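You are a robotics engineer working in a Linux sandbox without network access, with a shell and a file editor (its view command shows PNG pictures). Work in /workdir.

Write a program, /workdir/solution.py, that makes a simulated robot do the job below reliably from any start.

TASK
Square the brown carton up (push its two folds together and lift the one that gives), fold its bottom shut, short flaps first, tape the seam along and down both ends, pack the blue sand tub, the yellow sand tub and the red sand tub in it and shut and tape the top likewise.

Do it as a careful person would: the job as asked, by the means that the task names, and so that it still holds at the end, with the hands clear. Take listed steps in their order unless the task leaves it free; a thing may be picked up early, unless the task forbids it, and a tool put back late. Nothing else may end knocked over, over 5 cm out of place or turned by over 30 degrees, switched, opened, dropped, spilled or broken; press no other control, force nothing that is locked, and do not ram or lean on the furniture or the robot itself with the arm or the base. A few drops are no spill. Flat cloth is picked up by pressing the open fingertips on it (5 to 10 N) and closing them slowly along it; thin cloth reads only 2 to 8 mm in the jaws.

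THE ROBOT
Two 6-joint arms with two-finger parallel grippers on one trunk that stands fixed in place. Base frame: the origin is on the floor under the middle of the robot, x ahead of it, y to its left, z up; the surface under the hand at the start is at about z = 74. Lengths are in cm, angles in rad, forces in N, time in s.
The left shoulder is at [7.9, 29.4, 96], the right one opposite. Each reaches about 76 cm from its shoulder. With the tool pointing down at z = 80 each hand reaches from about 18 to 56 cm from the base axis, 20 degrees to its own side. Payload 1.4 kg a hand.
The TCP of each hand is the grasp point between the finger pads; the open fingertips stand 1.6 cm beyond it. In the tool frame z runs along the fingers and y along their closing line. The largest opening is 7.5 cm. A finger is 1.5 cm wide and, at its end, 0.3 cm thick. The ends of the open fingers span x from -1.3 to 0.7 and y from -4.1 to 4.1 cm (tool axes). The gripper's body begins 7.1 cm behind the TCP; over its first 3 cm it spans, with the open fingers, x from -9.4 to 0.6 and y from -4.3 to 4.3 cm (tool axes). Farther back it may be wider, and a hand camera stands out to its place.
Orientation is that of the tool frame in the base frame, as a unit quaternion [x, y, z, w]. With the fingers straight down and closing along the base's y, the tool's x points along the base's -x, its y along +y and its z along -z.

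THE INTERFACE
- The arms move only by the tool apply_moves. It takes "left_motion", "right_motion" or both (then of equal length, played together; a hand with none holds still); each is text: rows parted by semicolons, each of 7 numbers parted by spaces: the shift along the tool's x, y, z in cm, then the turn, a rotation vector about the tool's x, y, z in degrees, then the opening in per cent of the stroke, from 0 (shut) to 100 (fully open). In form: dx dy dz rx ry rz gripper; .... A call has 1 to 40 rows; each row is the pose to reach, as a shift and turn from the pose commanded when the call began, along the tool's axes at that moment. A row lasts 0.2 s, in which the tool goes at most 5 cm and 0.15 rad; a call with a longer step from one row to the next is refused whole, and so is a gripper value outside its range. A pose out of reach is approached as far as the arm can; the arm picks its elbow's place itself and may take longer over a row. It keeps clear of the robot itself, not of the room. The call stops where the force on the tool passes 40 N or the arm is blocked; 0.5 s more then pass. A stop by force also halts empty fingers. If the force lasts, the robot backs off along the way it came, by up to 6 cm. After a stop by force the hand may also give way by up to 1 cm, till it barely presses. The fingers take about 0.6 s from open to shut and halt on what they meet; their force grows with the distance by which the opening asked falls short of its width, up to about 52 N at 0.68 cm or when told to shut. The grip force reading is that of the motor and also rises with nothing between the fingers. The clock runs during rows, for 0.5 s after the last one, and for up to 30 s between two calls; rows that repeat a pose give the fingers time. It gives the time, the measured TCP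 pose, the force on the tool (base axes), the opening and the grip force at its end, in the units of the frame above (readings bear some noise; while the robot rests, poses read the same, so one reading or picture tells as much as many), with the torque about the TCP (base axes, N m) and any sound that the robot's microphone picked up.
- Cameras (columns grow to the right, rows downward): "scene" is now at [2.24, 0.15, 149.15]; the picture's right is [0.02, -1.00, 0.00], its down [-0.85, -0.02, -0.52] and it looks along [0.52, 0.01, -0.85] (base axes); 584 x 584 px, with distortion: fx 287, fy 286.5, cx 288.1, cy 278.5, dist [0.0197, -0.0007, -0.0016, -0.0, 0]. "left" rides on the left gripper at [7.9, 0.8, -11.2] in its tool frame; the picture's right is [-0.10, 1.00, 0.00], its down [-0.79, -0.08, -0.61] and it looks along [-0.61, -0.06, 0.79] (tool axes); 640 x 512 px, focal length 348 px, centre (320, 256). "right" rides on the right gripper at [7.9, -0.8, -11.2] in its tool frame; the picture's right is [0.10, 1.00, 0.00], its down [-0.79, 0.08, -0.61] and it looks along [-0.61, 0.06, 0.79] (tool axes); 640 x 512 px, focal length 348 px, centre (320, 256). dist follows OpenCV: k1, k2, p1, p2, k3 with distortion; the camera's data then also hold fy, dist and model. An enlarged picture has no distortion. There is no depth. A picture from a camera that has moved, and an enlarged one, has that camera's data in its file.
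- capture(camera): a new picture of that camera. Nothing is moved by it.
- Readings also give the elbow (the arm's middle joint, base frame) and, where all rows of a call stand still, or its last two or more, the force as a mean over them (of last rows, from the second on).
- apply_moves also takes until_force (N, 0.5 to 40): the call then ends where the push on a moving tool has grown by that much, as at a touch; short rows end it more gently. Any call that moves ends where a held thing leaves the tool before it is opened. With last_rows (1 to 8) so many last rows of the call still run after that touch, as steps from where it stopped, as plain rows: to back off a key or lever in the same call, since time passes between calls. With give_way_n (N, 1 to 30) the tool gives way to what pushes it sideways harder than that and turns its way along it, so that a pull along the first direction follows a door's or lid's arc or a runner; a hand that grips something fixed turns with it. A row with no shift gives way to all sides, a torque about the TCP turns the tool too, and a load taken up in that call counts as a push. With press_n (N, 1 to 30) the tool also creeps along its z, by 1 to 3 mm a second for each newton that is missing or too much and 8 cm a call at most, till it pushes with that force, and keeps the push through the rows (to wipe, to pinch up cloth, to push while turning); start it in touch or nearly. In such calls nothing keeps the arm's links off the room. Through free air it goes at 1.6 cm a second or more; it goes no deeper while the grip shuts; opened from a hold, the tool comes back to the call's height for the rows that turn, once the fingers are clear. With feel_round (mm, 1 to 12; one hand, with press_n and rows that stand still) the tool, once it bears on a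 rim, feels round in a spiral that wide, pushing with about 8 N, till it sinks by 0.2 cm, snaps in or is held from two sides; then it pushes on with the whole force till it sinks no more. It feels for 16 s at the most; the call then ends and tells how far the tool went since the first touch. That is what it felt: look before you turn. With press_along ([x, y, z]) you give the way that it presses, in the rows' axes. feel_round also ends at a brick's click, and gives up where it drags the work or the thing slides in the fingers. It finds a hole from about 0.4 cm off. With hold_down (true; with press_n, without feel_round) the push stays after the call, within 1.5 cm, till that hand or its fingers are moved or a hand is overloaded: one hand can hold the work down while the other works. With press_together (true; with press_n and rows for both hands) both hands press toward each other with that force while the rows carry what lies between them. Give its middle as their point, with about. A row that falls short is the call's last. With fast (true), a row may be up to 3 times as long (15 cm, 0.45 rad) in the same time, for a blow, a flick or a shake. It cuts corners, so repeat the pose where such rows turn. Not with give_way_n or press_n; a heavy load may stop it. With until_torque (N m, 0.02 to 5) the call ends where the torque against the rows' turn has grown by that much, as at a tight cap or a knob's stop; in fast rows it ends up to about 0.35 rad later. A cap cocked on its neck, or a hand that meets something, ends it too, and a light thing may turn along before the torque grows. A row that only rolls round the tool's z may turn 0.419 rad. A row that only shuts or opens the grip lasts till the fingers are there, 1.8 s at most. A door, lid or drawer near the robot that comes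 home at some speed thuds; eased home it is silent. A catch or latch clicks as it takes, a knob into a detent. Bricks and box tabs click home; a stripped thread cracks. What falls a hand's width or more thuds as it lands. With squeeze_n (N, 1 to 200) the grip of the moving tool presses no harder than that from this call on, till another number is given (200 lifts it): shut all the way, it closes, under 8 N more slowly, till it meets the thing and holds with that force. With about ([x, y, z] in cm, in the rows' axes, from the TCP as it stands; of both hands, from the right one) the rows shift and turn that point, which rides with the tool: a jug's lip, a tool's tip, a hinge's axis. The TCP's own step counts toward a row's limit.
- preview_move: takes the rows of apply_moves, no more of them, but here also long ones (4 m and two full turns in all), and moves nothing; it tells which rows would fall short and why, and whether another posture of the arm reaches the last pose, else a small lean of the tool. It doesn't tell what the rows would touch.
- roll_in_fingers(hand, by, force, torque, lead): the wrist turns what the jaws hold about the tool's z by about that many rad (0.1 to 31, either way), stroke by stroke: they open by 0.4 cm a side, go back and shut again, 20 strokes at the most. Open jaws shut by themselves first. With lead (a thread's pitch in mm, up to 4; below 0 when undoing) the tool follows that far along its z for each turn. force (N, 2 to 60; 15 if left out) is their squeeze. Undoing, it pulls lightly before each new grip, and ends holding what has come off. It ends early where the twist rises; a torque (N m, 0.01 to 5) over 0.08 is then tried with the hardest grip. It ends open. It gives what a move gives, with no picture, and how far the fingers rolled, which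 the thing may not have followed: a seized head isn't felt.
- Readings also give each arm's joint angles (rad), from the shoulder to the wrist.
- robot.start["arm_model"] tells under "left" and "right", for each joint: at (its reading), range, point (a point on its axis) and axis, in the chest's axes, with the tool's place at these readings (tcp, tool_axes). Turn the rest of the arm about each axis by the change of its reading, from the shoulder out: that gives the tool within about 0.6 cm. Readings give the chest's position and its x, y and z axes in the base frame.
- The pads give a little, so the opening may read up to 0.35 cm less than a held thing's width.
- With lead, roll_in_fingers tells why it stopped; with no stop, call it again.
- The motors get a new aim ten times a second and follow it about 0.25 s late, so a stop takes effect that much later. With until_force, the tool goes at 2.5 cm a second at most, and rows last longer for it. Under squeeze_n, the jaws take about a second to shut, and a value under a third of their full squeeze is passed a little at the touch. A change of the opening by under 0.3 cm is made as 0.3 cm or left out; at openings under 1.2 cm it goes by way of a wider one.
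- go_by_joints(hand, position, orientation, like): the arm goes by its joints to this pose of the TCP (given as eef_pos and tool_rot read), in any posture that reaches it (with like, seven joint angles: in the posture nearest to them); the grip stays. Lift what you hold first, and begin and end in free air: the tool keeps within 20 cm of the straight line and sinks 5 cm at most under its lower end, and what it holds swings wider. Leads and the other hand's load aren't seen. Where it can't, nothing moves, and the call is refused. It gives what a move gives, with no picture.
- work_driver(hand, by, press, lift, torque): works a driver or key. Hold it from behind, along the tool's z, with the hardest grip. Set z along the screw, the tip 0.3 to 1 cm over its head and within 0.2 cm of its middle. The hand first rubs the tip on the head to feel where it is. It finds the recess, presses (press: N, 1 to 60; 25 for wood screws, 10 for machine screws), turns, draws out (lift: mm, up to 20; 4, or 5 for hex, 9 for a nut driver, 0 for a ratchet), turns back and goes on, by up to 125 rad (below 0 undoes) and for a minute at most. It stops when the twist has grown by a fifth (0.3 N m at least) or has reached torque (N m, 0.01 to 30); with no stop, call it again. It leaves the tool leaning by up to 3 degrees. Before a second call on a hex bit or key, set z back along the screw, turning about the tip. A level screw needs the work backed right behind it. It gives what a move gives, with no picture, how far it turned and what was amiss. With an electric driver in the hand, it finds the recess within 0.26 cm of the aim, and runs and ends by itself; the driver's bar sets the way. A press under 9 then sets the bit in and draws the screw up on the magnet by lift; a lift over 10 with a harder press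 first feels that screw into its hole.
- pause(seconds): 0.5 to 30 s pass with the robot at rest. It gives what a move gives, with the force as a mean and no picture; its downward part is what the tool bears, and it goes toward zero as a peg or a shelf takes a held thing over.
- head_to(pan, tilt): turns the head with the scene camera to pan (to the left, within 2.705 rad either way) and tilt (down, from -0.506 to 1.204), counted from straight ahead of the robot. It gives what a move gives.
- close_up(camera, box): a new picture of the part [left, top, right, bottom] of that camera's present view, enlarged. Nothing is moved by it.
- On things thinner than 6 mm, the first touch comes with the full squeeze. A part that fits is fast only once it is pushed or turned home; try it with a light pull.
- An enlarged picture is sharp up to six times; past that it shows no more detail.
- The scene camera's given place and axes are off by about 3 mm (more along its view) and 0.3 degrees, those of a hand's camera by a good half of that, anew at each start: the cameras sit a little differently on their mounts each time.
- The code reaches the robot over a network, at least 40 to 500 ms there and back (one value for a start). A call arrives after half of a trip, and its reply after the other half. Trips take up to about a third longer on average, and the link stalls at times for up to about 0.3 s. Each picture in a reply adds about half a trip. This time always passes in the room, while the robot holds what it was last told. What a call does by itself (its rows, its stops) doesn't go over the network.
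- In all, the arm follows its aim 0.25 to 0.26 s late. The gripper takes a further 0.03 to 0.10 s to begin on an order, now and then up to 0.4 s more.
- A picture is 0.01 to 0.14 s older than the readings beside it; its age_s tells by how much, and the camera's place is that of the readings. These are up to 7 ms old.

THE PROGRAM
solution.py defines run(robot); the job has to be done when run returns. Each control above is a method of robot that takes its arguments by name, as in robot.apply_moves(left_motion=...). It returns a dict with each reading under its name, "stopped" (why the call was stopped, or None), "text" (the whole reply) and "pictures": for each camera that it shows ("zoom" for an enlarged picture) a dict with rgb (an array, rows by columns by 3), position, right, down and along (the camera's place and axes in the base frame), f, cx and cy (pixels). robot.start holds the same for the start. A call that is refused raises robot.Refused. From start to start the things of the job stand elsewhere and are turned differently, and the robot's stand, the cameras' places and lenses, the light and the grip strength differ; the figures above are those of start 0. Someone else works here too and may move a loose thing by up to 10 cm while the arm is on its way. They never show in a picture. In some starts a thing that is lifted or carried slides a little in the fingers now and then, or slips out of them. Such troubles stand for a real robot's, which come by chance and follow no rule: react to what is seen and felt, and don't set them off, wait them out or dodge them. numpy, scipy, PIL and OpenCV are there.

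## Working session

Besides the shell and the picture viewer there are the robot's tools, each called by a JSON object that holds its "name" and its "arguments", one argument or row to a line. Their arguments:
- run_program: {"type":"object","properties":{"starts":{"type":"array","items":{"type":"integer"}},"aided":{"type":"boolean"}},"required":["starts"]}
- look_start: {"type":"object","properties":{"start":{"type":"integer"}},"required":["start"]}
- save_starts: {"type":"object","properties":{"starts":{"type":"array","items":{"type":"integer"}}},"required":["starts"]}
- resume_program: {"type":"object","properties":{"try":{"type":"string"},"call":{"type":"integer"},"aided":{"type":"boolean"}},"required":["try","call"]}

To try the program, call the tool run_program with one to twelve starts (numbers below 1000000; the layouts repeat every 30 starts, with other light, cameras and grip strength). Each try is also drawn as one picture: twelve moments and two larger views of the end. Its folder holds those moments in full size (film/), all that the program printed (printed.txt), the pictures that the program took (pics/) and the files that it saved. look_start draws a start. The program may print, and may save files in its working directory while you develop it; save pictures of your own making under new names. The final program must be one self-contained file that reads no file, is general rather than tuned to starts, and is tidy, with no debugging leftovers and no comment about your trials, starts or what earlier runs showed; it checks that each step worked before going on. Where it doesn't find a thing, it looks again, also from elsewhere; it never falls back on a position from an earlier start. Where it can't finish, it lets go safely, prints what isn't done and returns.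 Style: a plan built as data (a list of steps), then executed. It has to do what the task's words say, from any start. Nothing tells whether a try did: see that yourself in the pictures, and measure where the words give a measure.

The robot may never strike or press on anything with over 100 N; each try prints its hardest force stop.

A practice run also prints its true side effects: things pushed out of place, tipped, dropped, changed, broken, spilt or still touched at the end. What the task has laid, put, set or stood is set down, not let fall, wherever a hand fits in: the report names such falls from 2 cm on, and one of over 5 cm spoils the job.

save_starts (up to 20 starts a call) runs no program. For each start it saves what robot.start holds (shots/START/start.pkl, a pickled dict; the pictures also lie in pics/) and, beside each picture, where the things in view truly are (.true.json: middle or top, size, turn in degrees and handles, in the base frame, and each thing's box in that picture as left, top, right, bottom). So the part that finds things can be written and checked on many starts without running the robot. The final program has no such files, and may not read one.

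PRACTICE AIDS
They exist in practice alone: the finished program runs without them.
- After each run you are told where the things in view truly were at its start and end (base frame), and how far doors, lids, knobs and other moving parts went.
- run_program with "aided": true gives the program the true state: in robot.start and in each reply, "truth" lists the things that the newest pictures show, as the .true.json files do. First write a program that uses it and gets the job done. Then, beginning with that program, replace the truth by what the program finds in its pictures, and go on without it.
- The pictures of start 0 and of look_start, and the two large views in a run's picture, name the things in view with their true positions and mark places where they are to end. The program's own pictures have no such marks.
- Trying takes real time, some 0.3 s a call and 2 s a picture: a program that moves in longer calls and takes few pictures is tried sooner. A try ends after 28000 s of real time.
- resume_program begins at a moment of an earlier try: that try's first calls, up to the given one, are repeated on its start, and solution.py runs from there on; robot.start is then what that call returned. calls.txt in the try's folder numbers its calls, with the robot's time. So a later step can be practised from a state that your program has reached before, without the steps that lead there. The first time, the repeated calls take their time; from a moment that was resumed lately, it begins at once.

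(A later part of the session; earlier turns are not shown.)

```bash
cd /workdir && cat src/b_things.py src/c_see.py src/c_true.py
```

```text
# ---------------------------------------------------------------- the things

HALF_LENGTH, HALF_WIDTH, HALF_HEIGHT, FLAP, BOARD = 11.0, 7.5, 5.05, 7.5, 0.35
END, SIDE = HALF_LENGTH + BOARD, HALF_WIDTH + BOARD

COLOURS = ('blue', 'yellow', 'red')
TUB_RADIUS, TUB_HEIGHT, TRAY_FLOOR = 2.6, 4.2, 0.4


class Box(namedtuple('Box', 'centre yaw')):
    """The squared carton. s runs along its seam to the left, n across it away from the robot."""

    @property
    def s(self):
        return toward(self.yaw)

    @property
    def n(self):
        return toward(self.yaw - 90)

    @property
    def rim(self):
        return self.centre + HALF_HEIGHT * Z

    def block(self, above, near=SIDE, far=SIDE):
        """The room that it takes, with flaps that stand so high above its rim."""
        top = self.rim[2] + above
        return Block(level(self.centre + (far - near) / 2 * self.n, (top + TABLE) / 2), self.yaw,
                     vec(END, (near + far) / 2, (top - TABLE) / 2))


Gun = namedtuple('Gun', 'hub yaw')
Gun.__doc__ = "The tape gun lying on its side: the middle of its roll, and the heading from its handle to its head."

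# Places on the gun, from the middle of its roll: toward its head, to its left, and up.
HANDLE = vec(-10.5, -2.6, -0.3)
ROLLER = vec(10.3, -6.0, 0)
GUN_MIDDLE = vec(-1, -1, 0)
GUN_WEIGHT = 4.5
GUN_HEIGHT = TABLE + 2.9
ROLLER_RADIUS = 1.2
GUN_BALLS = np.array([[3.9 * cos(a), 3.9 * sin(a), z, 1.8] for a in range(0, 360, 36) for z in (-1.4, 1.4)] + [[0, 0, 0, 3.4]]
                     + [[f, -2.6, 0, 1.7] for f in (-8, -11, -14, -17.5)] + [[*ROLLER, 2.7], [6.5, -4, 0, 2.8]])


def gun_block(gun):
    return Block(level(gun.hub + turn(Z, gun.yaw) @ vec(-3.8, -0.95, 0), GUN_HEIGHT), gun.yaw, vec(15.4, 6.4, 2.9))


# ---------------------------------------------------------------- seeing

def cuboid(centre, half, axes=np.eye(3)):
    return centre + np.array(list(product((-1, 1), repeat=3))) * half @ axes


def cylinder(centre, radius, height):
    return np.array([centre + radius * toward(a) + z * Z for a in range(0, 360, 15) for z in (-height / 2, height / 2)])


def paint(canvas, pixels):
    cv2.fillConvexPoly(canvas, cv2.convexHull(np.round(pixels * 16).astype(np.int32)), 255, cv2.LINE_8, 4)


def paint_balls(canvas, view, balls, corner=(0, 0)):
    balls = balls[(balls[:, :3] - view.p) @ view.R[2] > 10]
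    for pixel, radius in zip(view.pixel(balls[:, :3]) - corner, balls[:, 3] * view.scale(balls[:, :3])):
        cv2.circle(canvas, (int(pixel[0]), int(pixel[1])), int(radius), 255, -1)


def silhouette(view, parts, balls=()):
    canvas = np.zeros(view.rgb.shape[:2], np.uint8)
    for part in parts:
        paint(canvas, view.pixel(part))
    for some in balls:
        paint_balls(canvas, view, some)
    return canvas


def log_colour(view):
    return np.log(cv2.GaussianBlur(view.rgb.astype(np.float32), (0, 0), 0.8) + 4)


def table_colour(view):
    """The table is the coolest colour in front of the robot; all others are judged against it, whatever the light."""
    samples = view.sample(log_colour(view), np.array([[(x, y, TABLE) for x in range(42, 66, 2) for y in range(-45, 25, 2)]]))[0]
    return np.median(samples[np.argsort(samples[:, 0] - samples[:, 2])[:len(samples) * 3 // 10]], 0)


class Colours:
    """What each pixel of a picture seems to show."""

    def __init__(self, view, table):
        r, g, b = np.moveaxis(log_colour(view) - table, 2, 0)
        self.light = (r + g) / 2
        self.red = r - g > 0.85
        self.yellow = (g - b > 0.5) & (r - g < 0.34 * (g - b))
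        self.blue = b - g > 0.4
        self.brown = (r - b > 0.42) & ~self.red & ~self.yellow
        self.orange = self.brown & (r - b > 1.05) & (r - g > 0.4) & (self.light > -0.9)
        self.table = (np.abs(r - b) < 0.3) & (self.light > -0.35)
        self.dark = (r - b < 0.42) & (self.light < -0.35)


def evidence_within(view, evidence, parts):
    """Evidence is 1 where a thing seems to be, -1 where it is not, and 0 where that cannot be told."""
    inside = silhouette(view, parts)
    return cv2.mean(evidence, inside)[0] * cv2.countNonZero(inside)


def outline_misfit(view, evidence, parts):
    return 1 - evidence_within(view, evidence, parts) / (np.maximum(evidence, 0).sum() + 1)


def fit_outline(view, evidence, shape, guesses, steps, penalty=lambda x: 0):
    """The values for which the convex parts of shape(values) cover most of the evidence, and the share that does not fit."""
    total = np.maximum(evidence, 0).sum() + 1

    def misfit(x):
        return 1 - evidence_within(view, evidence, shape(x)) / total + penalty(x)

    def descend(x, size, rounds):
        simplex = np.vstack([x, x + size * np.diag(steps)])
        return minimize(misfit, x, method='Nelder-Mead', options=dict(initial_simplex=simplex, maxfev=rounds * len(x), xatol=0.03, fatol=1e-4))

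    best = min((descend(x, 1.5, 25) for x in sorted(guesses, key=misfit)[:3]), key=lambda fit: fit.fun)
    for size in (-1, 0.4):
        best = descend(best.x, size, 45)
    return best.x, best.fun


def evidence_of(mask, hidden):
    return np.where(hidden, 0, np.where(mask, 1, -1)).astype(np.float32)


def plan_view(view, image, z, x_range, y_range, cell=0.25):
    """An image laid out on a level plane, and the place of each of its cells."""
    x, y = np.meshgrid(np.arange(*x_range, cell), np.arange(*y_range, cell), indexing='ij')
    places = np.stack([x, y, np.full_like(x, z)], -1)
    return view.sample(image.astype(np.float32), places), places


def largest_patch(mask, least=1):
    labels, count = ndimage.label(ndimage.binary_opening(mask, iterations=least))
    if not count:
        raise Trouble('nothing of the colour sought is in view')
    return labels == 1 + np.bincount(labels.ravel())[1:].argmax()


# The carton's stances: which way its long walls' width and its open end point, and how high its middle is.
FLAT, LYING, LYING_TAPED, BOTTOM_UP, UPRIGHT = 'flat', 'lying', 'lying with its bottom shut', 'bottom up', 'upright'
SKEWS = {FLAT: 2, LYING: 90, LYING_TAPED: 90, BOTTOM_UP: 90, UPRIGHT: 90}
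NEAR, FAR, LEFT, RIGHT = range(4)


def carton_axes(stance, x, y, yaw, skew):
    """The carton's middle, and the directions of its long walls, of its short walls and toward its working end."""
    s, n = toward(yaw), toward(yaw - 90)
    if stance in (BOTTOM_UP, UPRIGHT):
        return vec(x, y, TABLE + HALF_HEIGHT + (FLAP + 0.1 if stance == BOTTOM_UP else BOARD)), s, sin(skew) * n - cos(skew) * s, Z
    across = sin(skew) * Z - cos(skew) * s
    return vec(x, y, TABLE + BOARD) + HALF_WIDTH * across, s, across, -n


def carton_flaps(middle, s, across, up, angles):
    """The corners of the near, far, left and right flap at one end: two at the crease, then two at the free edge."""
    over, beside = unit(across - s * (across @ s)), unit(s - across * (across @ s))
    long = [(side * HALF_WIDTH * across, -side * over, 10.7 * s, HALF_HEIGHT) for side in (-1, 1)]
    short = [(side * HALF_LENGTH * s, -side * beside, 7.2 * across, HALF_HEIGHT - BOARD) for side in (1, -1)]
    flaps = []
    for (wall, inward, half, height), angle in zip(long + short, angles):
        crease = middle + wall - BOARD / 2 * inward + height * up
        edge = crease + FLAP * (cos(angle) * up + sin(angle) * inward)
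        flaps.append(np.array([crease - half, crease + half, edge + half, edge - half]))
    return flaps


def carton_shape(stance, values):
    """Values: x, y, yaw, the angle between long and short walls, and the angles of the four flaps at the working end."""
    middle, s, across, up = carton_axes(stance, *values[:4])
    walls = cuboid(middle, (END, SIDE, HALF_HEIGHT), np.array([s, across, up])) if stance != FLAT else \
        cuboid(middle, (HALF_LENGTH + HALF_WIDTH, 0.55, HALF_HEIGHT), np.array([s, Z, up]))
    parts = [walls] + carton_flaps(middle, s, across, up, values[4:])
    if stance in (FLAT, LYING, BOTTOM_UP):
        parts += carton_flaps(middle, s, across, -up, (0, 0, 0, 0))
    return parts


def in_sight(eye, points, sheets):
    """Which points no sheet hides; a sheet is a parallelogram."""
    free = np.ones(len(points), bool)
    for a, b, _, d in sheets:
        normal = np.cross(b - a, d - a)
        share = (a - eye) @ normal / ((points - eye) @ normal + 1e-9)
        place = (eye + share[:, None] * (points - eye) - a) @ np.linalg.pinv(np.array([b - a, d - a]))
        free &= (share > 0.995) | (np.abs(place - 0.5).max(1) > 0.5)
    return free


def flap_angles(view, light, evidence, stance, values, which):
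    """The angles at which the flaps' free edges lie best on edges in the picture."""
    slope = np.dstack([cv2.Sobel(light, cv2.CV_32F, *order) for order in ((1, 0), (0, 1))]) * (evidence != 0)[..., None]
    axes = carton_axes(stance, *values[:4])
    walls = [np.array([a, b, b - 10 * axes[3], a - 10 * axes[3]]) for a, b, _, _ in carton_flaps(*axes, values[4:])]
    along = np.linspace(0.1, 0.97, 24)[:, None]

    def merit(angles, k):
        flaps = carton_flaps(*axes, angles)
        a, b, c, d = flaps.pop(k)
        total = 0
        for begin, end in ((a, d), (b, c), (d, c)):
            points = begin + along * (end - begin)
            way = unit(np.diff(view.pixel([begin, end]), axis=0)[0])
            aside = np.cross(unit(end - begin), unit(begin - view.p))
            band = points + np.array([-0.15, 0, 0.15])[:, None, None] * unit(aside)
            strength = np.minimum(np.abs(view.sample(slope, band) @ (-way[1], way[0])).max(0) / 0.3, 1)
            astray = view.sample(evidence, band).max(0) < -0.9
            total += np.mean((strength - 0.35 - 2 * astray) * in_sight(view.p, points, walls + flaps))
        return total + evidence_within(view, evidence, carton_shape(stance, np.r_[values[:4], angles])) / view.scale(axes[0]) ** 2 / 15

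    angles = np.array(values[4:], float)
    for k in which + which[:-1]:
        options = np.tile(angles, (32, 1))
        options[:, k] = np.linspace(-32, 92, 32)
        angles = max(options, key=partial(merit, k=k))
    return angles


def gun_shape(hub, axes):
    """The roll and the handle of a gun with these axes (columns: toward its head, to its left, up)."""
    return [hub + part @ axes.T for part in (cylinder(vec(0, 0, 0.1), 5.33, 5), cuboid(vec(-12.3, -2.6, 0), (6.6, 1.1, 1.05)))]


def head_shape(hub, axes):
    """The roll, and the tape that runs from it round the roller."""
    strand = np.vstack([cylinder(ROLLER, ROLLER_RADIUS, 4.8), cuboid(vec(4.5, 0.5, 0), (0.1, 0.1, 2.4))])
    return [gun_shape(hub, axes)[0], hub + strand @ axes.T]


# ---------------------------------------------------------------- finding out where the hands truly are

def finger(side, sections):
    return np.array([(x, side * (STROKE / 2 + 0.15 + y), z) for z, back, thick in sections for x in (back, 0.7) for y in (0, thick)])


def landmarks(arm):
    """In tool axes: the hand camera's case and the two open fingertips, and the parts that they grow out of."""
    middle, axes = arm.camera[0] - 1.2 * arm.camera[1][2], arm.camera[1]
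    marks = [cuboid(middle, 1.1, axes)] + [finger(side, ((1.6, -0.4, 0.15), (-1.4, -3.7, 1))) for side in (1, -1)]
    stems = [np.vstack([cuboid(middle, 0.6), cuboid(vec(-2, 0, -12.5), 0.7)])]
    return marks, stems + [finger(side, ((-1.2, -3.5, 1), (-5.5, -9, 2.2))) for side in (1, -1)]


def outline_filter(view, arm, q, which):
    """A filter that answers to a landmark's dark outline on a light ground, its corner in the picture, and the share in sight."""
    p, R = arm.fk(q)
    marks, stems = ([view.pixel(p + part @ R.T) for part in parts] for parts in landmarks(arm))
    mark, scale = marks.pop(which), view.scale(p)
    corner = np.floor(mark.min(0) - 0.7 * scale).astype(int)
    body, rest = np.zeros((2, *np.ceil(mark.max(0) + 0.7 * scale - corner).astype(int)[::-1]), np.uint8)
    paint(body, mark - corner)
    for other in marks + stems:
        paint(rest, other - corner)
    paint_balls(rest, view, np.delete(arm.balls(q), [0, 1, 2, 3, 4, 5, 14, 15, 16], 0) * (1, 1, 1, 0.9), corner)
    whole = cv2.GaussianBlur(body.astype(np.float32), (0, 0), 0.15 * scale) - body
    seen = whole * (cv2.GaussianBlur(rest, (0, 0), 0.1 * scale) < 30)
    outer, inner = np.maximum(seen, 0), np.maximum(-seen, 0)
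    return outer / (outer.sum() + 1) - inner / (inner.sum() + 1), corner, np.abs(seen).sum() / np.abs(whole).sum()


def find_landmark(view, light, arm, q, which, reach):
    """The pixel at which a landmark's middle is seen, within reach of where it is expected, or None."""
    pattern, corner, share = outline_filter(view, arm, q, which)
    p, R = arm.fk(q)
    span = int(reach * view.scale(p)) + 2
    size = np.array(pattern.shape[::-1]) + 2 * span
    window = cv2.getRectSubPix(np.clip(light, -0.9, -0.15), tuple(size.tolist()), tuple((corner - span + (size - 1) / 2).tolist()))
    contrast = cv2.GaussianBlur(cv2.matchTemplate(window, pattern, cv2.TM_CCORR), (0, 0), 1)
    if share < 0.5 or contrast.max() < 0.2:
        return None
    shift = np.array(cv2.minMaxLoc(contrast)[3]) - span
    return view.pixel(p + R @ landmarks(arm)[0][which].mean(0)) + shift


ERROR_SPREAD = np.r_[np.radians([1, 1, 1, 4, 4, 4]), 2, 2, 2, 0.25, 0.25, 0.25]


def fit_arm(arm, shots, touches):
    """Fit the errors of the joint readings to pictures (view, lightness, joint angles) and to touches (joint angles, height).

    Returns how many of the landmarks agree with the fit.
    """
    middles = [mark.mean(0) for mark in landmarks(arm)[0]]
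    errors = np.zeros(12)

    def misses(x, sightings):
        arm.dq, arm.dp = x[:6], x[6:9]
        poses = [arm.fk(q) for _, _, q in shots]
        return np.array([(shots[k][0].pixel(poses[k][0] + poses[k][1] @ (middles[which] + x[9:] * (which == 0))) - pixel)
                         / shots[k][0].scale(poses[k][0]) for k, which, pixel in sightings]).reshape(-1, 2)

    def residuals(x, sightings, noise):
        seen = misses(x, sightings).ravel() / noise
        felt = [(lowest_point(arm, q) - z) / noise * 2 for q, z in touches]
        return np.r_[seen, felt, 0.7 * x / ERROR_SPREAD]

    arm.dq, arm.dp = errors[:6], errors[6:9]
    for reach, marks, noise in ((4, [0], 0.8), (2, [0, 1, 2], 0.4), (0.8, [0, 1, 2], 0.2)):
        found = [(k, which, find_landmark(view, light, arm, q, which, reach)) for k, (view, light, q) in enumerate(shots) for which in marks]
        found = [sighting for sighting in found if sighting[2] is not None]
        errors = least_squares(residuals, errors, loss='soft_l1', x_scale=ERROR_SPREAD, args=(found, noise)).x
        apart = np.linalg.norm(misses(errors, found), axis=1)
    log('   CAL', arm.name, np.round(np.degrees(errors[:6]), 1), np.round(errors[6:], 2), ' '.join('%d.%d:%.2f' % (k, w, a) for (k, w, _), a in zip(found, apart)), [round(lowest_point(arm, q) - z, 2) for q, z in touches])  #DEV
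    return int((apart < 0.4).sum())


def lowest_point(arm, q):
    p, R = arm.fk(q)
    return min((p + R @ vec(x, y, 1.6))[2] for x in (-0.4, 0.7) for y in (-0.25, 0.25))
```

```bash
cd /workdir && cat src/c_work.py
```

```text
# ---------------------------------------------------------------- finding the things

PARKING = dict(left=Way(vec(22, 42, 97), lean(35, 20)), right=Way(vec(20, -50, 97), lean(-45, 10)))
HEAD_POSES = ((-0.35, 0.95), (-0.65, 0.85), (0.0, 0.85))
BOARDS_BEHIND = 41


class Job:
    """What is known of the things, and the places chosen for the work."""

    def __init__(self, robot):
        self.rig = Rig(robot)
        self.table = self.edge = self.right_end = None
        self.stance, self.carton, self.box = FLAT, np.zeros(8), None
        self.gun = self.gun_home = self.gun_rest = self.grasp = None
        self.flat = self.bench = self.taping = None

    @property
    def flaps(self):
        return self.carton[4:]

    def expect(self, stance=None, box=None, flaps=None):
        """Note how the carton now stands, so that it is looked for there and the arms keep clear of it."""
        self.stance = stance or self.stance
        if box:
            self.carton[:4] = *box.centre[:2], box.yaw, SKEWS[self.stance]
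        if flaps is not None:
            self.flaps[:] = flaps
        x, y, yaw, skew = self.carton[:4]
        self.box = Box(vec(x, y, TABLE) if self.stance == FLAT else carton_axes(self.stance, x, y, yaw, skew)[0], yaw)
        corners = np.vstack(carton_shape(self.stance, self.carton)) @ turn(Z, yaw)
        low, high = corners.min(0), corners.max(0)
        self.rig.blocks['carton'] = Block(turn(Z, yaw) @ (low + high) / 2, yaw, (high - low) / 2)


def park(job, *hands):
    """Take the hands out of the scene camera's view of the work."""
    for hand in hands or HANDS:
        arm = job.rig.arms[hand]
        arm.point = TIP
        if norm(arm.goal() - PARKING[hand].p) > 1:
            job.rig.travel(arm, PARKING[hand])


def glance(job, point=None, radius=None):
    """A picture of the scene or of a part of it, its colours, and the pixels that the arms hide."""
    view = job.rig.look() if point is None else job.rig.zoom(point, radius)
    hidden = silhouette(view, [], [arm.balls(arm.q) + (0, 0, 0, 0.8) for arm in job.rig.arms.values()]) > 0
    return view, Colours(view, job.table), hidden


def search(job, find):
    """Find a thing; where that fails, look again with the head turned elsewhere."""
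    try:
        for pose in HEAD_POSES:
            job.rig.face(*pose)
            try:
                return find()
            except Trouble as trouble:
                log('   SEARCH', pose, trouble)  #DEV
                failure = trouble
        raise failure
    finally:
        job.rig.face(*HEAD_POSES[0])


def table_patch(job, view, mask, z, least):
    """The places of the largest patch of a colour on the table."""
    image, places = plan_view(view, mask, z, (job.edge + 0.5, job.edge + BOARDS_BEHIND), (job.right_end + 6, 40))
    return places[largest_patch(ndimage.binary_fill_holes(image > 0.5), least)]


def see_table(job):
    job.table = table_colour(job.rig.look())
    view, colours, hidden = glance(job)
    image, places = plan_view(view, colours.table & ~hidden, TABLE, (22, 75), (-100, 40), 0.5)
    top = ndimage.binary_opening(image > 0.5, iterations=2)
    if top.mean() < 0.1:
        raise Trouble('the table is not found')
    job.edge = np.percentile(places[top.argmax(0), 0, 0][top.any(0) & (places[0, :, 1] > -60)], 30) + 1.2
    job.right_end = places[top & (places[..., 0] > job.edge + 15)][:, 1].min()
    job.rig.blocks['table'] = Block(vec(job.edge + 50, 0, TABLE - 10), 0, vec(50, 120, 10))
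    job.rig.blocks['boards'] = Block(vec(job.edge + BOARDS_BEHIND + 17, 0, TABLE), 0, vec(20, 120, 60))


def see_tray(job):
    view, colours, hidden = glance(job)
    middle, size, yaw = cv2.minAreaRect(table_patch(job, view, colours.dark & ~hidden, TABLE + 0.8, 3)[:, :2].astype(np.float32))
    if not 15 < min(size) <= max(size) < 24:
        raise Trouble('the tray is not found')
    job.rig.blocks['tray'] = Block(level(middle, TABLE), yaw, vec(size[0] / 2 - 0.3, size[1] / 2 - 0.3, 1.2))
    dev_seen('order tray', middle)  #DEV


def tub_block(lid):
    return Block(lid - TUB_HEIGHT / 2 * Z, 0, vec(2.4, 2.4, TUB_HEIGHT / 2))


def on_tray(job, place, margin=0.0):
    tray = job.rig.blocks['tray']
    return bool((np.abs((place - tray.centre) @ turn(Z, tray.yaw)) < tray.half - margin)[:2].all())


def find_lid(view, mask, z, x_range, y_range):
    """The middle of the patch that is most like a tub's lid, or None."""
    image, places = plan_view(view, mask, z - 0.4, x_range, y_range)
    radius = np.hypot(*np.mgrid[-16:17, -16:17]) / 4
    disc, ring = radius < 2.4, (radius > 3.2) & (radius < 4)
    likeness = cv2.filter2D(image, -1, disc / disc.sum() - ring / ring.sum(), borderType=cv2.BORDER_CONSTANT)
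    best = places[np.unravel_index(likeness.argmax(), likeness.shape)]
    if likeness.max() > 0.6:
        return level(places[(image > 0.5) & (np.linalg.norm(places - best, axis=2) < 3.6)].mean(0), z)


def gun_outline(job, view):
    """The pixels that the tape gun covers where it was last seen lying."""
    if 'gun' not in job.rig.blocks:
        return np.zeros(view.rgb.shape[:2], bool)
    return silhouette(view, [], [np.c_[job.gun.hub + GUN_BALLS[:, :3] @ turn(Z, job.gun.yaw).T, GUN_BALLS[:, 3] + 0.5]]) > 0


def see_tub(job, colour):
    """The middle of the top of a tub's lid."""
    def find():
        view, colours, _ = glance(job)
        mask = getattr(colours, colour) & ~gun_outline(job, view)
        for z in (TABLE + TUB_HEIGHT + TRAY_FLOOR, TABLE + TUB_HEIGHT):
            lid = find_lid(view, mask, z, (job.edge - 3, job.edge + BOARDS_BEHIND - 3), (job.right_end + 15, 45))
            if lid is None:
                raise Trouble('the %s tub is not found' % colour)
            if on_tray(job, lid):
                break
        return lid

    lid = search(job, find)
    job.rig.blocks[colour] = tub_block(lid)
    dev_seen(colour + ' sand tub', lid)  #DEV
    return lid


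def table_top(job, view):
    """The pixels of the table between its edge and the boards behind."""
    return silhouette(view, [[(x, y, TABLE) for x in (job.edge + 0.5, job.edge + BOARDS_BEHIND) for y in np.linspace(job.right_end + 10, 40, 20)]]) > 0


def fit_gun(job, view, colours, hidden, guesses):
    mask = colours.orange | colours.red
    near = (silhouette(view, [cylinder(guesses[0].hub, 22, 4)]) > 0) & (colours.red | ~mask | table_top(job, view))
    evidence = evidence_of(mask, hidden | ~near | colours.brown & ~mask)
    (x, y, yaw), misfit = fit_outline(view, evidence, lambda v: gun_shape(level(v, GUN_HEIGHT), turn(Z, v[2])),
                                      [vec(*gun.hub[:2], gun.yaw) for gun in guesses], (0.7, 0.7, 5))
    log('   GUN %.1f %.1f yaw %.1f misfit %.2f' % (x, y, yaw, misfit))  #DEV
    dev_overlay('gun', view, evidence, gun_shape(vec(x, y, GUN_HEIGHT), turn(Z, yaw)))  #DEV
    if misfit > 0.45:
        raise Trouble('the tape gun is not found')
    return Gun(vec(x, y, GUN_HEIGHT), wrap(yaw))


def see_gun(job):
    def look(*where):
        view, colours, hidden = glance(job, *where)
        return view, colours, hidden | (silhouette(view, carton_shape(job.stance, job.carton) if job.box else []) > 0)

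    def find():
        view, colours, hidden = look()
        hub = level(table_patch(job, view, (colours.orange | colours.red) & ~hidden, TABLE + 4, 12).mean(0), GUN_HEIGHT)
        return fit_gun(job, *look(hub - 5 * X, 24), [Gun(hub, yaw) for yaw in range(-180, 180, 15)])

    job.gun = search(job, find)
    job.rig.blocks['gun'] = gun_block(job.gun)
    dev_seen('red tape gun', job.rig.blocks['gun'].centre, job.gun.yaw)  #DEV
    return job.gun


def carton_evidence(job, view, colours, hidden):
    """Tape, the table's wooden edge and the pictures on the boards are brown too, so they count for little."""
    evidence = evidence_of(colours.brown, hidden | gun_outline(job, view) | colours.red | colours.yellow | colours.blue)
    evidence[(evidence > 0) & (colours.orange | ~table_top(job, view))] = 0.02
    return evidence


def fit_carton(job, view, evidence, stance, guesses):
    return fit_outline(view, evidence, partial(carton_shape, stance), guesses, (1, 1, 4, 4, 10, 10, 10, 10),
                       lambda v: ((v[3] - SKEWS[stance]) / 200) ** 2 + 1e-4 * np.abs(v[4:] - job.flaps).sum())


def carton_guesses(job, view, evidence, stance):
    spot = np.argwhere(largest_patch(evidence > 0.5, 3)).mean(0)[::-1]
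    guesses = [np.r_[job.carton[:3], SKEWS[stance], job.flaps]] if job.box else []
    for yaw in range(45, 180, 15):
        guess = np.r_[0, 0, yaw, SKEWS[stance], job.flaps]
        offset = np.vstack(carton_shape(stance, guess)).mean(0)
        guess[:2] = (view.on_level(spot, offset[2]) - offset)[:2]
        guesses.append(guess)
    return guesses


def see_box(job, stances=(), scan=()):
    """Find the carton in one of these stances, and measure the flaps named in scan."""
    def find():
        view, colours, hidden = glance(job)
        brown = carton_evidence(job, view, colours, hidden) > 0.5
        view, colours, hidden = glance(job, table_patch(job, view, brown, TABLE + 6 * (job.stance != FLAT), 6).mean(0), 26)
        evidence = carton_evidence(job, view, colours, hidden)
        fits = {stance: fit_carton(job, view, evidence, stance, carton_guesses(job, view, evidence, stance))
                for stance in stances or [job.stance]}
        stance = min(fits, key=lambda stance: fits[stance][1])
        values = np.r_[fits[stance][0][:4], job.flaps]
        if scan:
            values[4:] = flap_angles(view, colours.light, evidence, stance, values, scan)
        dev_carton(view, evidence, stance, values, fits.values())  #DEV
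        if fits[stance][1] > 0.22:
            raise Trouble('the carton is not found')
        return stance, values

    job.stance, job.carton = search(job, find)
    job.expect()
    return job.box


def confirm_box(job):
    """With the hands about to touch it, make sure that the carton is still where it was seen."""
    view, colours, hidden = glance(job, job.rig.blocks['carton'].centre, 26)
    evidence = carton_evidence(job, view, colours, hidden)
    values, misfit = fit_carton(job, view, evidence, job.stance, [job.carton])
    gain = outline_misfit(view, evidence, carton_shape(job.stance, np.r_[job.carton[:4], values[4:]])) - misfit
    log('   CONFIRM', f1(values[:4] - job.carton[:4]), 'misfit %.2f gain %.2f' % (misfit, gain))  #DEV
    if gain > 0.06 and (norm(values[:2] - job.carton[:2]) > 1.3 or abs(values[2] - job.carton[2]) > 7):
        raise Trouble('the carton has been moved')


def free_spot(job, x, y, yaw, length, width):
    """The place nearest to (x, y), to the right of the tray, where an outline of these half sizes is clear of it."""
    outline = [(a, b, 0) for a in np.linspace(-length, length, 13) for b in np.linspace(-width, width, 13)] @ turn(Z, yaw).T
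    while job.rig.blocks['tray'].gap(np.c_[outline + (x, y, TABLE), np.zeros(len(outline))]).min() < 1.2:
        y -= 0.25
    return vec(x, y, TABLE)


def survey(job):
    """Find everything, and choose the places to work at."""
    job.rig.blocks['things'] = Block(vec(75, 0, TABLE), 0, vec(47, 120, 8))
    park(job)
    search(job, partial(see_table, job))
    search(job, partial(see_tray, job))
    job.gun_home = see_gun(job)
    for colour in COLOURS:
        see_tub(job, colour)
    flat = see_box(job)
    del job.rig.blocks['things']
    home = job.gun_home.hub
    y = max(-20.5, home[1] + 27.5)
    job.flat = Box(free_spot(job, max(52, job.edge + 17), max(-19, home[1] + 35, min(flat.centre[1], -14)), 90, 11.4, 12.6), 90)
    x = max(46, job.edge + 10.5)
    yaw = 97 + 1.3 * (x - 46)
    job.bench = Box(free_spot(job, max(x, 51.1 + y / 4), y, yaw, END, SIDE + 1.5), yaw)
    job.taping = Box(free_spot(job, max(48, job.edge + 11), y, TAPING_YAW, END, SIDE), TAPING_YAW)
    hub = vec(max(53, job.edge + 14), job.taping.centre[1] - 24, GUN_HEIGHT)
    job.gun_rest = Gun(hub, heading(hub - job.rig.right.points[0]) + 70)
    log('SPOTS', job.edge, job.right_end, f1(job.flat.centre), f1(job.bench.centre), f1(job.taping.centre))  #DEV


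# Poses (x, y, z, azimuth, tilt, roll) in which the scene camera sees a hand's landmarks against the table.
SHOWING = dict(left=[(39, -24, 97, -20, 70, 85), (40, -25, 100, -95, 75, 0), (37, -19, 100, -90, 50, -85), (38, -21, 99, -80, 60, -100),
                     (52, -23, 91, -70, 75, -75), (54, -23, 90, -60, 75, -100), (49, -8, 99, -20, 70, -60), (51, -19, 87, 10, 70, -40)],
               right=[(48, -12, 91, 95, 60, 0), (43, -11, 96, 75, 75, -5), (44, -11, 90, 30, 70, -75), (44, -11, 97, 75, 75, 75),
                      (55, -14, 89, 85, 70, 105), (52, -21, 89, 75, 20, 65), (38, -13, 99, 15, 15, -15), (37, -31, 95, -45, 60, 55)])
TOUCHING = dict(left=((58, -70), (47, 0)), right=((47, 0), (20, 0)))


def on_flat(job, flat, hand):
    """A place on top of the flat carton, well inside the table's edge, for this hand's fingertips."""
    along, height = dict(left=(7, 0.87), right=(-14, 1.25))[hand]
    place = flat.centre + along * flat.s + height * Z
    return place + np.clip(job.edge + 5 - place[0], -4, 4) * flat.n


def calibrate(job, hand):
    """The readings are off by centimetres, so show the hand to the scene camera and touch the flat carton with it."""
    rig, arm = job.rig, job.rig.arms[hand]
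    shots, touches = [], []
    arm.point, arm.dq, arm.dp = TCP, np.zeros(6), np.zeros(3)
    arm.reckon_aim()
    for x, y, z, *angles in SHOWING[hand]:
        rig.travel(arm, Way(vec(x, y, z), lean(*angles), 100))
        rig.wait(0.5)
        p, R = arm.fk(arm.q)
        view, colours, _ = glance(job, p + R @ vec(2, 0, -5), 15)
        shots.append((view, colours.light, arm.q))
    fit_arm(arm, shots, touches)
    arm.reckon_aim()
    park(job, hand)
    place = on_flat(job, see_box(job), hand)
    for tilt, roll in TOUCHING[hand]:
        rig.travel(arm, Way(place + 4 * Z, lean(heading(place - arm.points[0]), tilt, roll), 0))
        confirm_box(job)
        rig.feel(arm, place + Z)
        touches.append((arm.q, place[2] - YIELD))
        rig.move(**{hand: [Way(arm.at(), force=NO_PUSH), Way(level(arm.at(), place[2] + 4))]})
    pickle.dump(([(v.__dict__, l, q) for v, l, q in shots], touches, arm.camera), open('cal_%s.pkl' % hand, 'wb'))  #DEV
    if fit_arm(arm, shots, touches) < 6:
        raise Trouble('the %s hand is not seen well enough' % hand)
    arm.reckon_aim()
    park(job, hand)
```

```bash
cd /workdir && cat src/d_carton.py
```

```text
# ---------------------------------------------------------------- squaring and standing the carton

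def lies_in_place(job, place, distance, angle):
    box = see_box(job)
    return norm((box.centre - place.centre)[:2]) < distance and abs(box.yaw - place.yaw) < angle


def flat_is_in_place(job):
    return job.stance != FLAT or lies_in_place(job, job.flat, 2.2, 6)


# Tilts and rolls at which a finger bears with its rough end or back, not with its smooth edge.
GRIPPING_LEANS = ((25, 0), (33, 0), (45, -85), (52, -80), (56, -70))


def slide_flat(job):
    """Press a fingertip of each hand on the flat carton, and draw it to the place where it is squared."""
    if flat_is_in_place(job):
        return
    rig, flat = job.rig, job.box
    rig.left.point = rig.right.point = TIP
    grips = {hand: (on_flat(job, flat, hand) - flat.centre) @ turn(Z, flat.yaw) for hand in HANDS}
    leans = {}

    def place(hand, share):
        centre, yaw = (a + share * (b - a) for a, b in zip(flat, job.flat))
        return centre + turn(Z, yaw) @ grips[hand]

    def tip(hand, share, above=0.0, push=0.0, drag=0.0):
        at, onward = place(hand, share), place(hand, share + 0.1) - place(hand, share - 0.1)
        R = lean(heading(at - rig.arms[hand].points[0]), *leans[hand])
        return Way(at + above * Z, R, 0, drag * onward / max(norm(onward), 0.4) - push * Z)

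    for hand, arm in rig.arms.items():
        for leans[hand] in GRIPPING_LEANS:
            if arm.ease([tip(hand, share, above) for share in (0, 1) for above in (0, 4)]) > 0.18:
                break
        log('   lean', hand, leans[hand], arm.ease([tip(hand, share, above) for share in (0, 1) for above in (0, 4)]))  #DEV
        rig.travel(arm, tip(hand, 0, 4))
    confirm_box(job)
    rig.move(**{hand: [tip(hand, 0), tip(hand, 0, 0, 7)] for hand in HANDS}, step=0.5)
    rig.follow(only=X + Y, **{hand: [tip(hand, share, 0, 7, 1.5) for share in (0.2, 0.4, 0.6, 0.8, 1, 1)] for hand in HANDS})
    rig.move(**{hand: [Way(arm.at(), force=NO_PUSH), Way(arm.at() + 4 * Z)] for hand, arm in rig.arms.items()})
    job.expect(box=job.flat)
    park(job)


def pin_flat(job, place, n):
    """Slide the left fingertips onto the rim by which the lower layer juts out, and press that down."""
    rig, arm = job.rig, job.rig.left
    place = level(place, rig.feel(arm, place + 0.7 * Z) + 0.3)
    rig.follow(only=Z, left=[Way(place + ahead * n, force=NO_PUSH) for ahead in (0, 0, 0.6, 1.2, 1.8, 2.4)])
    rig.move(left=Way(place + 3.2 * n - 1.2 * Z), step=0.5)
    landing = arm.at()
    rig.move(left=Way(landing, force=n - 10 * Z), lead=FIRM_LEAD)
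    log('   PIN', f1(landing - place), f1(arm.at() - landing))  #DEV
    if (arm.at() - landing)[2] < -1.1:
        raise Trouble('the left finger slipped off the flat carton')


def square(job):
    """Hold the flat carton down, push its right fold toward the left one and lift it.

    The creases spring back, so the walls are taken well past upright.
    """
    rig, flat = job.rig, see_box(job)
    middle, s, n = level(flat.centre, TABLE), flat.s, flat.n
    R_left = turn(s, -38) @ lean(flat.yaw - 180, 25)
    R_right = turn(n, 40) @ turn(s, -27) @ lean(flat.yaw - 90)
    rig.left.point, rig.right.point = vec(0.7, 0, 1.6), vec(0, -3.75, 1.6)
    pin, fold = middle - 1.5 * s - 14.5 * n, middle - 27.2 * s - 1.5 * n
    rig.travel(rig.left, Way(pin + 6 * Z, R_left, 0))
    rig.travel(rig.right, Way(fold + 6 * Z, R_right, 100))
    confirm_box(job)
    rig.move(left=Way(pin + Z), right=Way(fold + Z), step=2)
    fold = level(fold, rig.feel(rig.right, fold + 0.7 * Z))
    rig.move(right=Way(fold - 0.3 * Z, force=NO_PUSH))
    pin_flat(job, pin, n)
    rig.move(right=Way(fold + 1.7 * s + 0.2 * Z, force=4 * s), step=0.7)
    angles()  #DEV
    if (rig.right.at() - rig.right.goal()) @ s > 1.2:
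        raise Trouble('the flat carton slid from under the left finger')
    hinge = middle - HALF_LENGTH * s + 0.5 * Z - 1.5 * n
    rig.right.point = vec(0, -3.75, 1.2)

    def arc(angle, radius, push):
        out = sin(angle) * Z - cos(angle) * s
        R = R_right @ turn(Y, 15 * np.clip((angle - 70) / 50, 0, 1))
        return Way(hinge + radius * out, R, force=-push * out * max(0, 1 - angle / 90))

    rig.move(right=[arc(a, 14.5, 4) for a in range(5, 91, 5)] + [arc(a, 13.5, 4) for a in range(95, 138, 6)], step=1.5)
    angles()  #DEV
    rig.wait(6)
    rig.move(right=[arc(a, 13.5, 0) for a in range(130, 65, -10)])
    rig.move(left=[Way(force=NO_PUSH), Way(pin - 2.5 * n + 7 * Z)], right=Way(rig.right.goal() + 4 * Z - 4 * s))
    job.expect(LYING, Box(middle + n, flat.yaw))
    park(job)


def is_square(job):
    see_box(job, (FLAT, LYING))
    return job.stance == LYING and abs(job.carton[3] - 90) < 14


def pinch_board(job, arm):
    job.rig.move(**{arm.name: Way(grip=0)}, hold=2)
    if not 0.05 < arm.width < 0.7:
        raise Trouble('the %s hand has missed the flap' % arm.name)


def stand(job, stance):
    """Pinch the upper flap of the lying carton and tumble it onto its far end."""
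    if job.stance == stance:
        return
    rig, arm, box, bench = job.rig, job.rig.right, see_box(job), job.bench
    foot = FLAP + 0.15 if stance == BOTTOM_UP else BOARD
    hinge = box.centre - HALF_HEIGHT * box.n + (HALF_WIDTH + BOARD / 2) * Z
    arm.point = TCP

    def pinch(hinge, tilt, yaw):
        R = lean(yaw - 90, tilt, 90)
        return Way(hinge - 5.5 * R[:, 2] - 5 * toward(yaw), R)

    def tumbled(angle, short=2.0, above=-0.3):
        lever = (HALF_WIDTH + SIDE + BOARD / 2) * Z - (2 * HALF_HEIGHT + foot) * bench.n
        return bench.centre - (SIDE + short) * bench.n + above * Z + turn(bench.s, angle) @ lever

    take = pinch(hinge, 60, box.yaw)
    before = hinge - 6 * box.n - 5 * box.s + Z
    rig.travel(arm, Way(before - 3.5 * box.n + 3 * Z, take.R, 100))
    confirm_box(job)
    rig.move(right=[Way(before), take], step=2)
    pinch_board(job, arm)
    rig.move(right=[pinch(hinge + 6 * Z, 60, box.yaw), pinch(tumbled(55, 2, 3), 20, bench.yaw)], step=2)
    rig.move(right=[pinch(tumbled(a), tilt, bench.yaw) for a, tilt in ((55, 20), (65, 20), (75, 20), (83, 22), (90, 25))]
             + [pinch(tumbled(90, 0, 0), 25, bench.yaw)], step=1.5)
    rig.move(right=Way(grip=60), hold=1)
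    rig.move(right=Way(arm.goal() - 6 * arm.aim[1][:, 2]))
    job.expect(stance, bench)
    park(job, 'right')


def is_standing(job, stance):
    see_box(job, (stance, LYING if stance == BOTTOM_UP else LYING_TAPED))
    return job.stance == stance


# ---------------------------------------------------------------- folding the flaps

def on_flap(box, inward, angle, radius, off):
    """A point on the flap that folds toward inward: so far from its crease, and so far off its outer face."""
    long = abs(inward @ box.n) > 0.5
    crease = box.rim - (HALF_WIDTH + BOARD / 2) * inward if long else box.rim - BOARD * Z - (HALF_LENGTH + BOARD / 2) * inward
    return crease + radius * (sin(angle) * inward + cos(angle) * Z) + off * (sin(angle) * Z - cos(angle) * inward)


def folding_push(inward, angle, radius, stiffness, lag=0):
    """The push that a crease of this stiffness (N m / rad) takes; it yields from about 52 degrees on."""
    size = stiffness * math.radians(np.clip(angle, 0, 52)) / radius * 100
    return size * (cos(angle - lag) * inward - sin(angle - lag) * Z)


def pinch_long_flap(box, flap, along, tilt, angle, radius, grip, force):
    """The left hand's place on the near or the far long flap."""
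    side = 1 if flap == FAR else -1
    R = turn(box.s, -side * angle) @ lean(box.yaw - 180, tilt)
    return Way(on_flap(box, -side * box.n, angle, radius, 0) + along * box.s, R, grip, force)


def spread(job):
    """Bend both long flaps outward, so that the short ones can pass between them."""
    rig, box = job.rig, see_box(job)
    s, n = box.s, box.n
    rig.left.point, rig.right.point = TCP, TIP
    farthest = [on_flap(box, -n, *pose, -0.6) + 4.5 * s for pose in ((20, 10.5), (-35, 6))]
    R_right = max((lean(azimuth, tilt) for tilt in (38, 44) for azimuth in (55, 48, 41)),
                  key=lambda R: rig.right.ease([Way(place, R) for place in farthest]))

    def pinch(angle, radius=6.0, grip=0, stiffness=0.0):
        return pinch_long_flap(box, NEAR, 6.5, 55, angle, radius, grip, folding_push(-n, -angle, radius, stiffness))

    def tip(angle, radius=6.0, stiffness=0.0):
        return Way(on_flap(box, -n, angle, radius, -0.6) + 4.5 * s, R_right, 0, folding_push(n, -angle, radius, stiffness))

    rig.travel(rig.left, pinch(-10, 12, 50))
    confirm_box(job)
    rig.move(left=[pinch(0, 9, 50), pinch(0, 6, 50)], step=2)
    pinch_board(job, rig.left)
    rig.travel(rig.right, tip(20, 10.5))
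    rig.move(right=tip(22, 6.5), step=2.5)
    sweep = range(10, -36, -5)
    rig.move(left=[pinch(min(0, a), stiffness=0.45) for a in sweep], right=[tip(a, stiffness=0.5) for a in sweep], step=1, hold=6)
    angles()  #DEV
    rig.move(left=[pinch(-20), pinch(-8), pinch(-8)], right=[tip(-20), tip(20), tip(20, 10.5)], step=2)
    rig.move(left=[pinch(-8, 6, 50), pinch(-8, 6, 50), pinch(-10, 11, 50)], step=2)
    job.expect(flaps=(-11, -8, *job.flaps[LEFT:]))
    park(job)


def is_spread(job):
    see_box(job, scan=(NEAR, FAR))
    return job.flaps[:LEFT].max() < 3


def fold_short_flaps(job):
    """Push both short flaps in at once, well past shut or down to the tubs, so that they stay down."""
    rig, box = job.rig, see_box(job)
    deepest = 150 if job.stance == BOTTOM_UP else 120
    inward = dict(left=-box.s, right=box.s)
    rig.left.point = rig.right.point = TIP

    def tip(hand, extra, angle, radius, stiffness):
        first, last = dict(left=(lean(box.yaw - 155, 42 + extra), lean(box.yaw - 135, 40 + extra / 3)),
                           right=(lean(55 - extra, 40), lean(box.yaw - 45, 28 + extra / 2)))[hand]
        R = blend(first, last, np.clip((angle - 50) / 60, 0, 1))
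        return Way(on_flap(box, inward[hand], angle, radius, 0.8), R, 0, folding_push(inward[hand], angle, radius, stiffness, 12))

    def tips(*poses):
        return {hand: [tip(hand, extras[hand], *pose) for pose in poses] for hand in HANDS}

    farthest = ((-35, 7.5, 0), (10, 7, 0), (50, 6, 0), (80, 8, 0), (110, 8, 0))
    extras = {hand: max(range(0, 21, 4), key=lambda extra: arm.ease([tip(hand, extra, *pose) for pose in farthest]))
              for hand, arm in rig.arms.items()}
    log('   extras', extras)  #DEV
    for hand, (way,) in tips((-35, 7.5, 0)).items():
        rig.travel(rig.arms[hand], way)
    confirm_box(job)
    rig.move(**tips((-20, 6.6, 0)))
    rig.follow(**tips(*[(a, 6.0, 0.4) for a in range(0, deepest + 1, 10)]))
    angles()  #DEV
    rig.wait(10)
    rig.move(**tips((110, 6.2, 0.2), (85, 6.2, 0), (30, 7, 0), (-35, 7.5, 0)))
    job.expect(flaps=(*job.flaps[:LEFT], 82, 82))
    park(job)


def short_flaps_are_folded(job):
    see_box(job, scan=(LEFT, RIGHT))
    return job.flaps[LEFT:].min() > 62


def tuck_short_flaps(job, box, pinch):
    """Hold both short flaps down with the open right hand, while the left one draws the near flap over them."""
    rig, s, n = job.rig, box.s, box.n
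    R = lean(box.yaw, 26, 90)
    rig.right.point = TIP + 3.9 * np.sign(R[:, 1] @ s) * Y
    spot = box.rim + 5.2 * s - 1.6 * n - 1.2 * Z
    above = Way(spot + 14 * Z - 5 * s + 2 * n, turn(s, -20) @ R, 100)
    between = Way(spot + 7 * Z - 2 * s + 0.5 * n, turn(s, -4) @ R)
    rig.travel(rig.right, above)
    rig.move(right=[between, Way(spot + 3.5 * Z, R), Way(spot, force=-5 * Z)], step=1.5)
    angles()  #DEV
    rig.move(left=pinch(34, 0, 2), swing=0.06)
    angles()  #DEV
    rig.move(right=[Way(spot + 3 * Z, force=NO_PUSH), between, above], step=2)


def fold_long_flap(job, flap):
    """Pinch a long flap by its left end, and keep it folded till its crease has set.

    The second flap is held nearer to its crease, so that the fingers pass the edge of the first.
    """
    rig, arm, box = job.rig, job.rig.left, see_box(job)
    along, radius = (9.5, 4.8) if job.flaps[NEAR + FAR - flap] > 20 else (9.0, 6.2)

    def pinch(angle, grip=0, push=0.0, back=0.0):
        way = pinch_long_flap(box, flap, along, 76, angle, radius, grip, -push * Z)
        return way._replace(p=way.p - back * way.R[:, 2])

    first = max(-5, job.flaps[flap])
    arm.point = TCP
    rig.travel(arm, pinch(first, 55, 0, 7))
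    confirm_box(job)
    rig.move(left=pinch(first, 55), step=2)
    pinch_board(job, arm)
    if job.stance == UPRIGHT and job.flaps[:LEFT].max() < 20:
        tuck_short_flaps(job, box, pinch)
        first = 34
    rig.move(left=[pinch(angle, 0, 5) for angle in (0, 15, 30, 45, 60, 75, 84) if angle > first], swing=0.06)
    rig.wait(8)
    angles()  #DEV
    rig.move(left=[pinch(60, 0, 3), pinch(50), pinch(50, 40), pinch(50, 40), pinch(50, 40, 0, 7)], step=2)
    job.flaps[flap] = 46
    job.expect(flaps=(*job.flaps[:LEFT], 88, 88))
    park(job)


def long_flap_is_folded(job, flap):
    see_box(job, scan=(NEAR, FAR))
    return job.flaps[flap] > 33


# ---------------------------------------------------------------- turning the carton

TAPING_YAW = 131


def carry(job, route, axes):
    """Squeeze the carton's end walls between the two shut hands and take it along a route.

    The route yields the middle between the hands, the yaw and the hands' pitch; axes gives both tools' axes for these two.
    """
    rig, squeeze = job.rig, 5
    rig.left.point = rig.right.point = TIP
    walls = [END + 0.2, END + 0.2]

    def hands(middle, yaw, pitch, gap=0.0, push=0.0, back=0.0):
        return [Way(middle + (wall + gap) * out - back * R[:, 2], R, 0, -push * out)
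                for wall, out, R in zip(walls, (toward(yaw), -toward(yaw)), axes(yaw, pitch))]

    def go(*poses, **pace):
        rig.move(*map(list, zip(*poses)), **pace)

    def away(middle, yaw, pitch):
        return hands(middle, yaw, pitch, 2.5, 0, 5)

    pose = next(route)
    for arm, way in zip(rig.arms.values(), away(*pose)):
        rig.travel(arm, way)
    confirm_box(job)
    go(hands(*pose, 2.5), hands(*pose), hands(*pose, 0, squeeze), step=1.5, hold=2)
    walls[:] = [(arm.at() - pose[0]) @ toward(pose[1]) * side for arm, side in zip(rig.arms.values(), (1, -1))]
    log('   WALLS', np.round(walls, 1))  #DEV
    if abs(sum(walls) - 2 * END) > 3.5:
        raise Trouble('the hands have missed the end walls')
    go(hands(*pose, 0, squeeze))
    for onward in route:
        count = max(1, int(max(abs(onward[1] - pose[1]), abs(onward[2] - pose[2])) / 8))
        go(*[hands(*(a + (b - a) * k / count for a, b in zip(pose, onward)), 0, squeeze) for k in range(1, count + 1)], step=1.2, swing=0.08)
        carton_fit()  #DEV
        pose = onward
    go(hands(*pose), hands(*pose, 2.5), away(*pose), step=2)


def is_turned(job, place):
    return lies_in_place(job, getattr(job, place), 3, 6)


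def swivel(job, place):
    """Slide and turn the carton on the table. It slips between the fingers, so what it lags is looked at and made up for."""
    def axes(yaw, pitch):
        s = toward(yaw)
        return lean(yaw - 170, 45, -90), turn(s, -pitch) @ frame(sin(9) * s - cos(9) * Z, toward(yaw - 90))

    def pose(box):
        return level(box.centre, job.box.centre[2] + 1) - 3 * box.n, box.yaw, np.interp(box.yaw, (90, 142), (35, 61))

    def route(goal):
        yield pose(job.box)
        yield pose(goal)
        job.expect(box=goal)
        yield pose(goal._replace(yaw=goal.yaw + np.clip(goal.yaw - see_box(job).yaw, -7, 6)))
        job.expect(box=goal)

    if not is_turned(job, place):
        carry(job, route(getattr(job, place)), axes)
        park(job)


def against_end(inward, n, splay, pitch):
    """Tool axes that put a finger's rough back on an end wall; the pitch is counted from straight down toward n."""
    return frame(sin(splay) * inward + cos(splay) * (sin(pitch) * n - cos(pitch) * Z), np.cross(Z, n))


def lay_down(job):
    """Tilt the taped carton onto its far edge, draw that edge nearer, and ease the carton over onto a long wall."""
    def axes(yaw, pitch):
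        s, n = toward(yaw), toward(yaw - 90)
        return against_end(-s, n, 50, pitch), against_end(s, n, 35, pitch)

    def tilted(edge, yaw, angle, press=0.0):
        lever = turn(toward(yaw), angle) @ ((HALF_HEIGHT + FLAP - 1) * Z - (SIDE + 3) * toward(yaw - 90))
        return edge + lever - press * Z, yaw, 58 - 0.35 * angle

    box = see_box(job)
    goal = vec(max(51, job.bench.centre[0] + 1), job.bench.centre[1], TABLE)
    first, last = level(box.centre + SIDE * box.n, TABLE), goal - 7 * X
    route = [tilted(first, box.yaw, 0), tilted(first, box.yaw, 18), tilted(last, 90, 22)]
    route += [tilted(last, 90, angle, 0.7) for angle in (35, 48, 60, 72)] + [(goal - X + (SIDE + 3.3) * Z, 90, 35)]
    carry(job, iter(route), axes)
    job.expect(LYING_TAPED, Box(goal + 5 * X, 90), (0, 0, 0, 0))
    park(job)


def is_laid_down(job):
    """Standing, the carton has the same outline either way up; only the tape tells which way it is."""
    job.flaps[:] = 0
    see_box(job, (LYING_TAPED, UPRIGHT))
    if job.stance == UPRIGHT:
        job.expect(BOTTOM_UP, flaps=(90, 90, 90, 90))
        if tape_cover(job)[0] < 0.6:
            job.expect(UPRIGHT, flaps=(0, 0, 0, 0))
    return job.stance != BOTTOM_UP
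```

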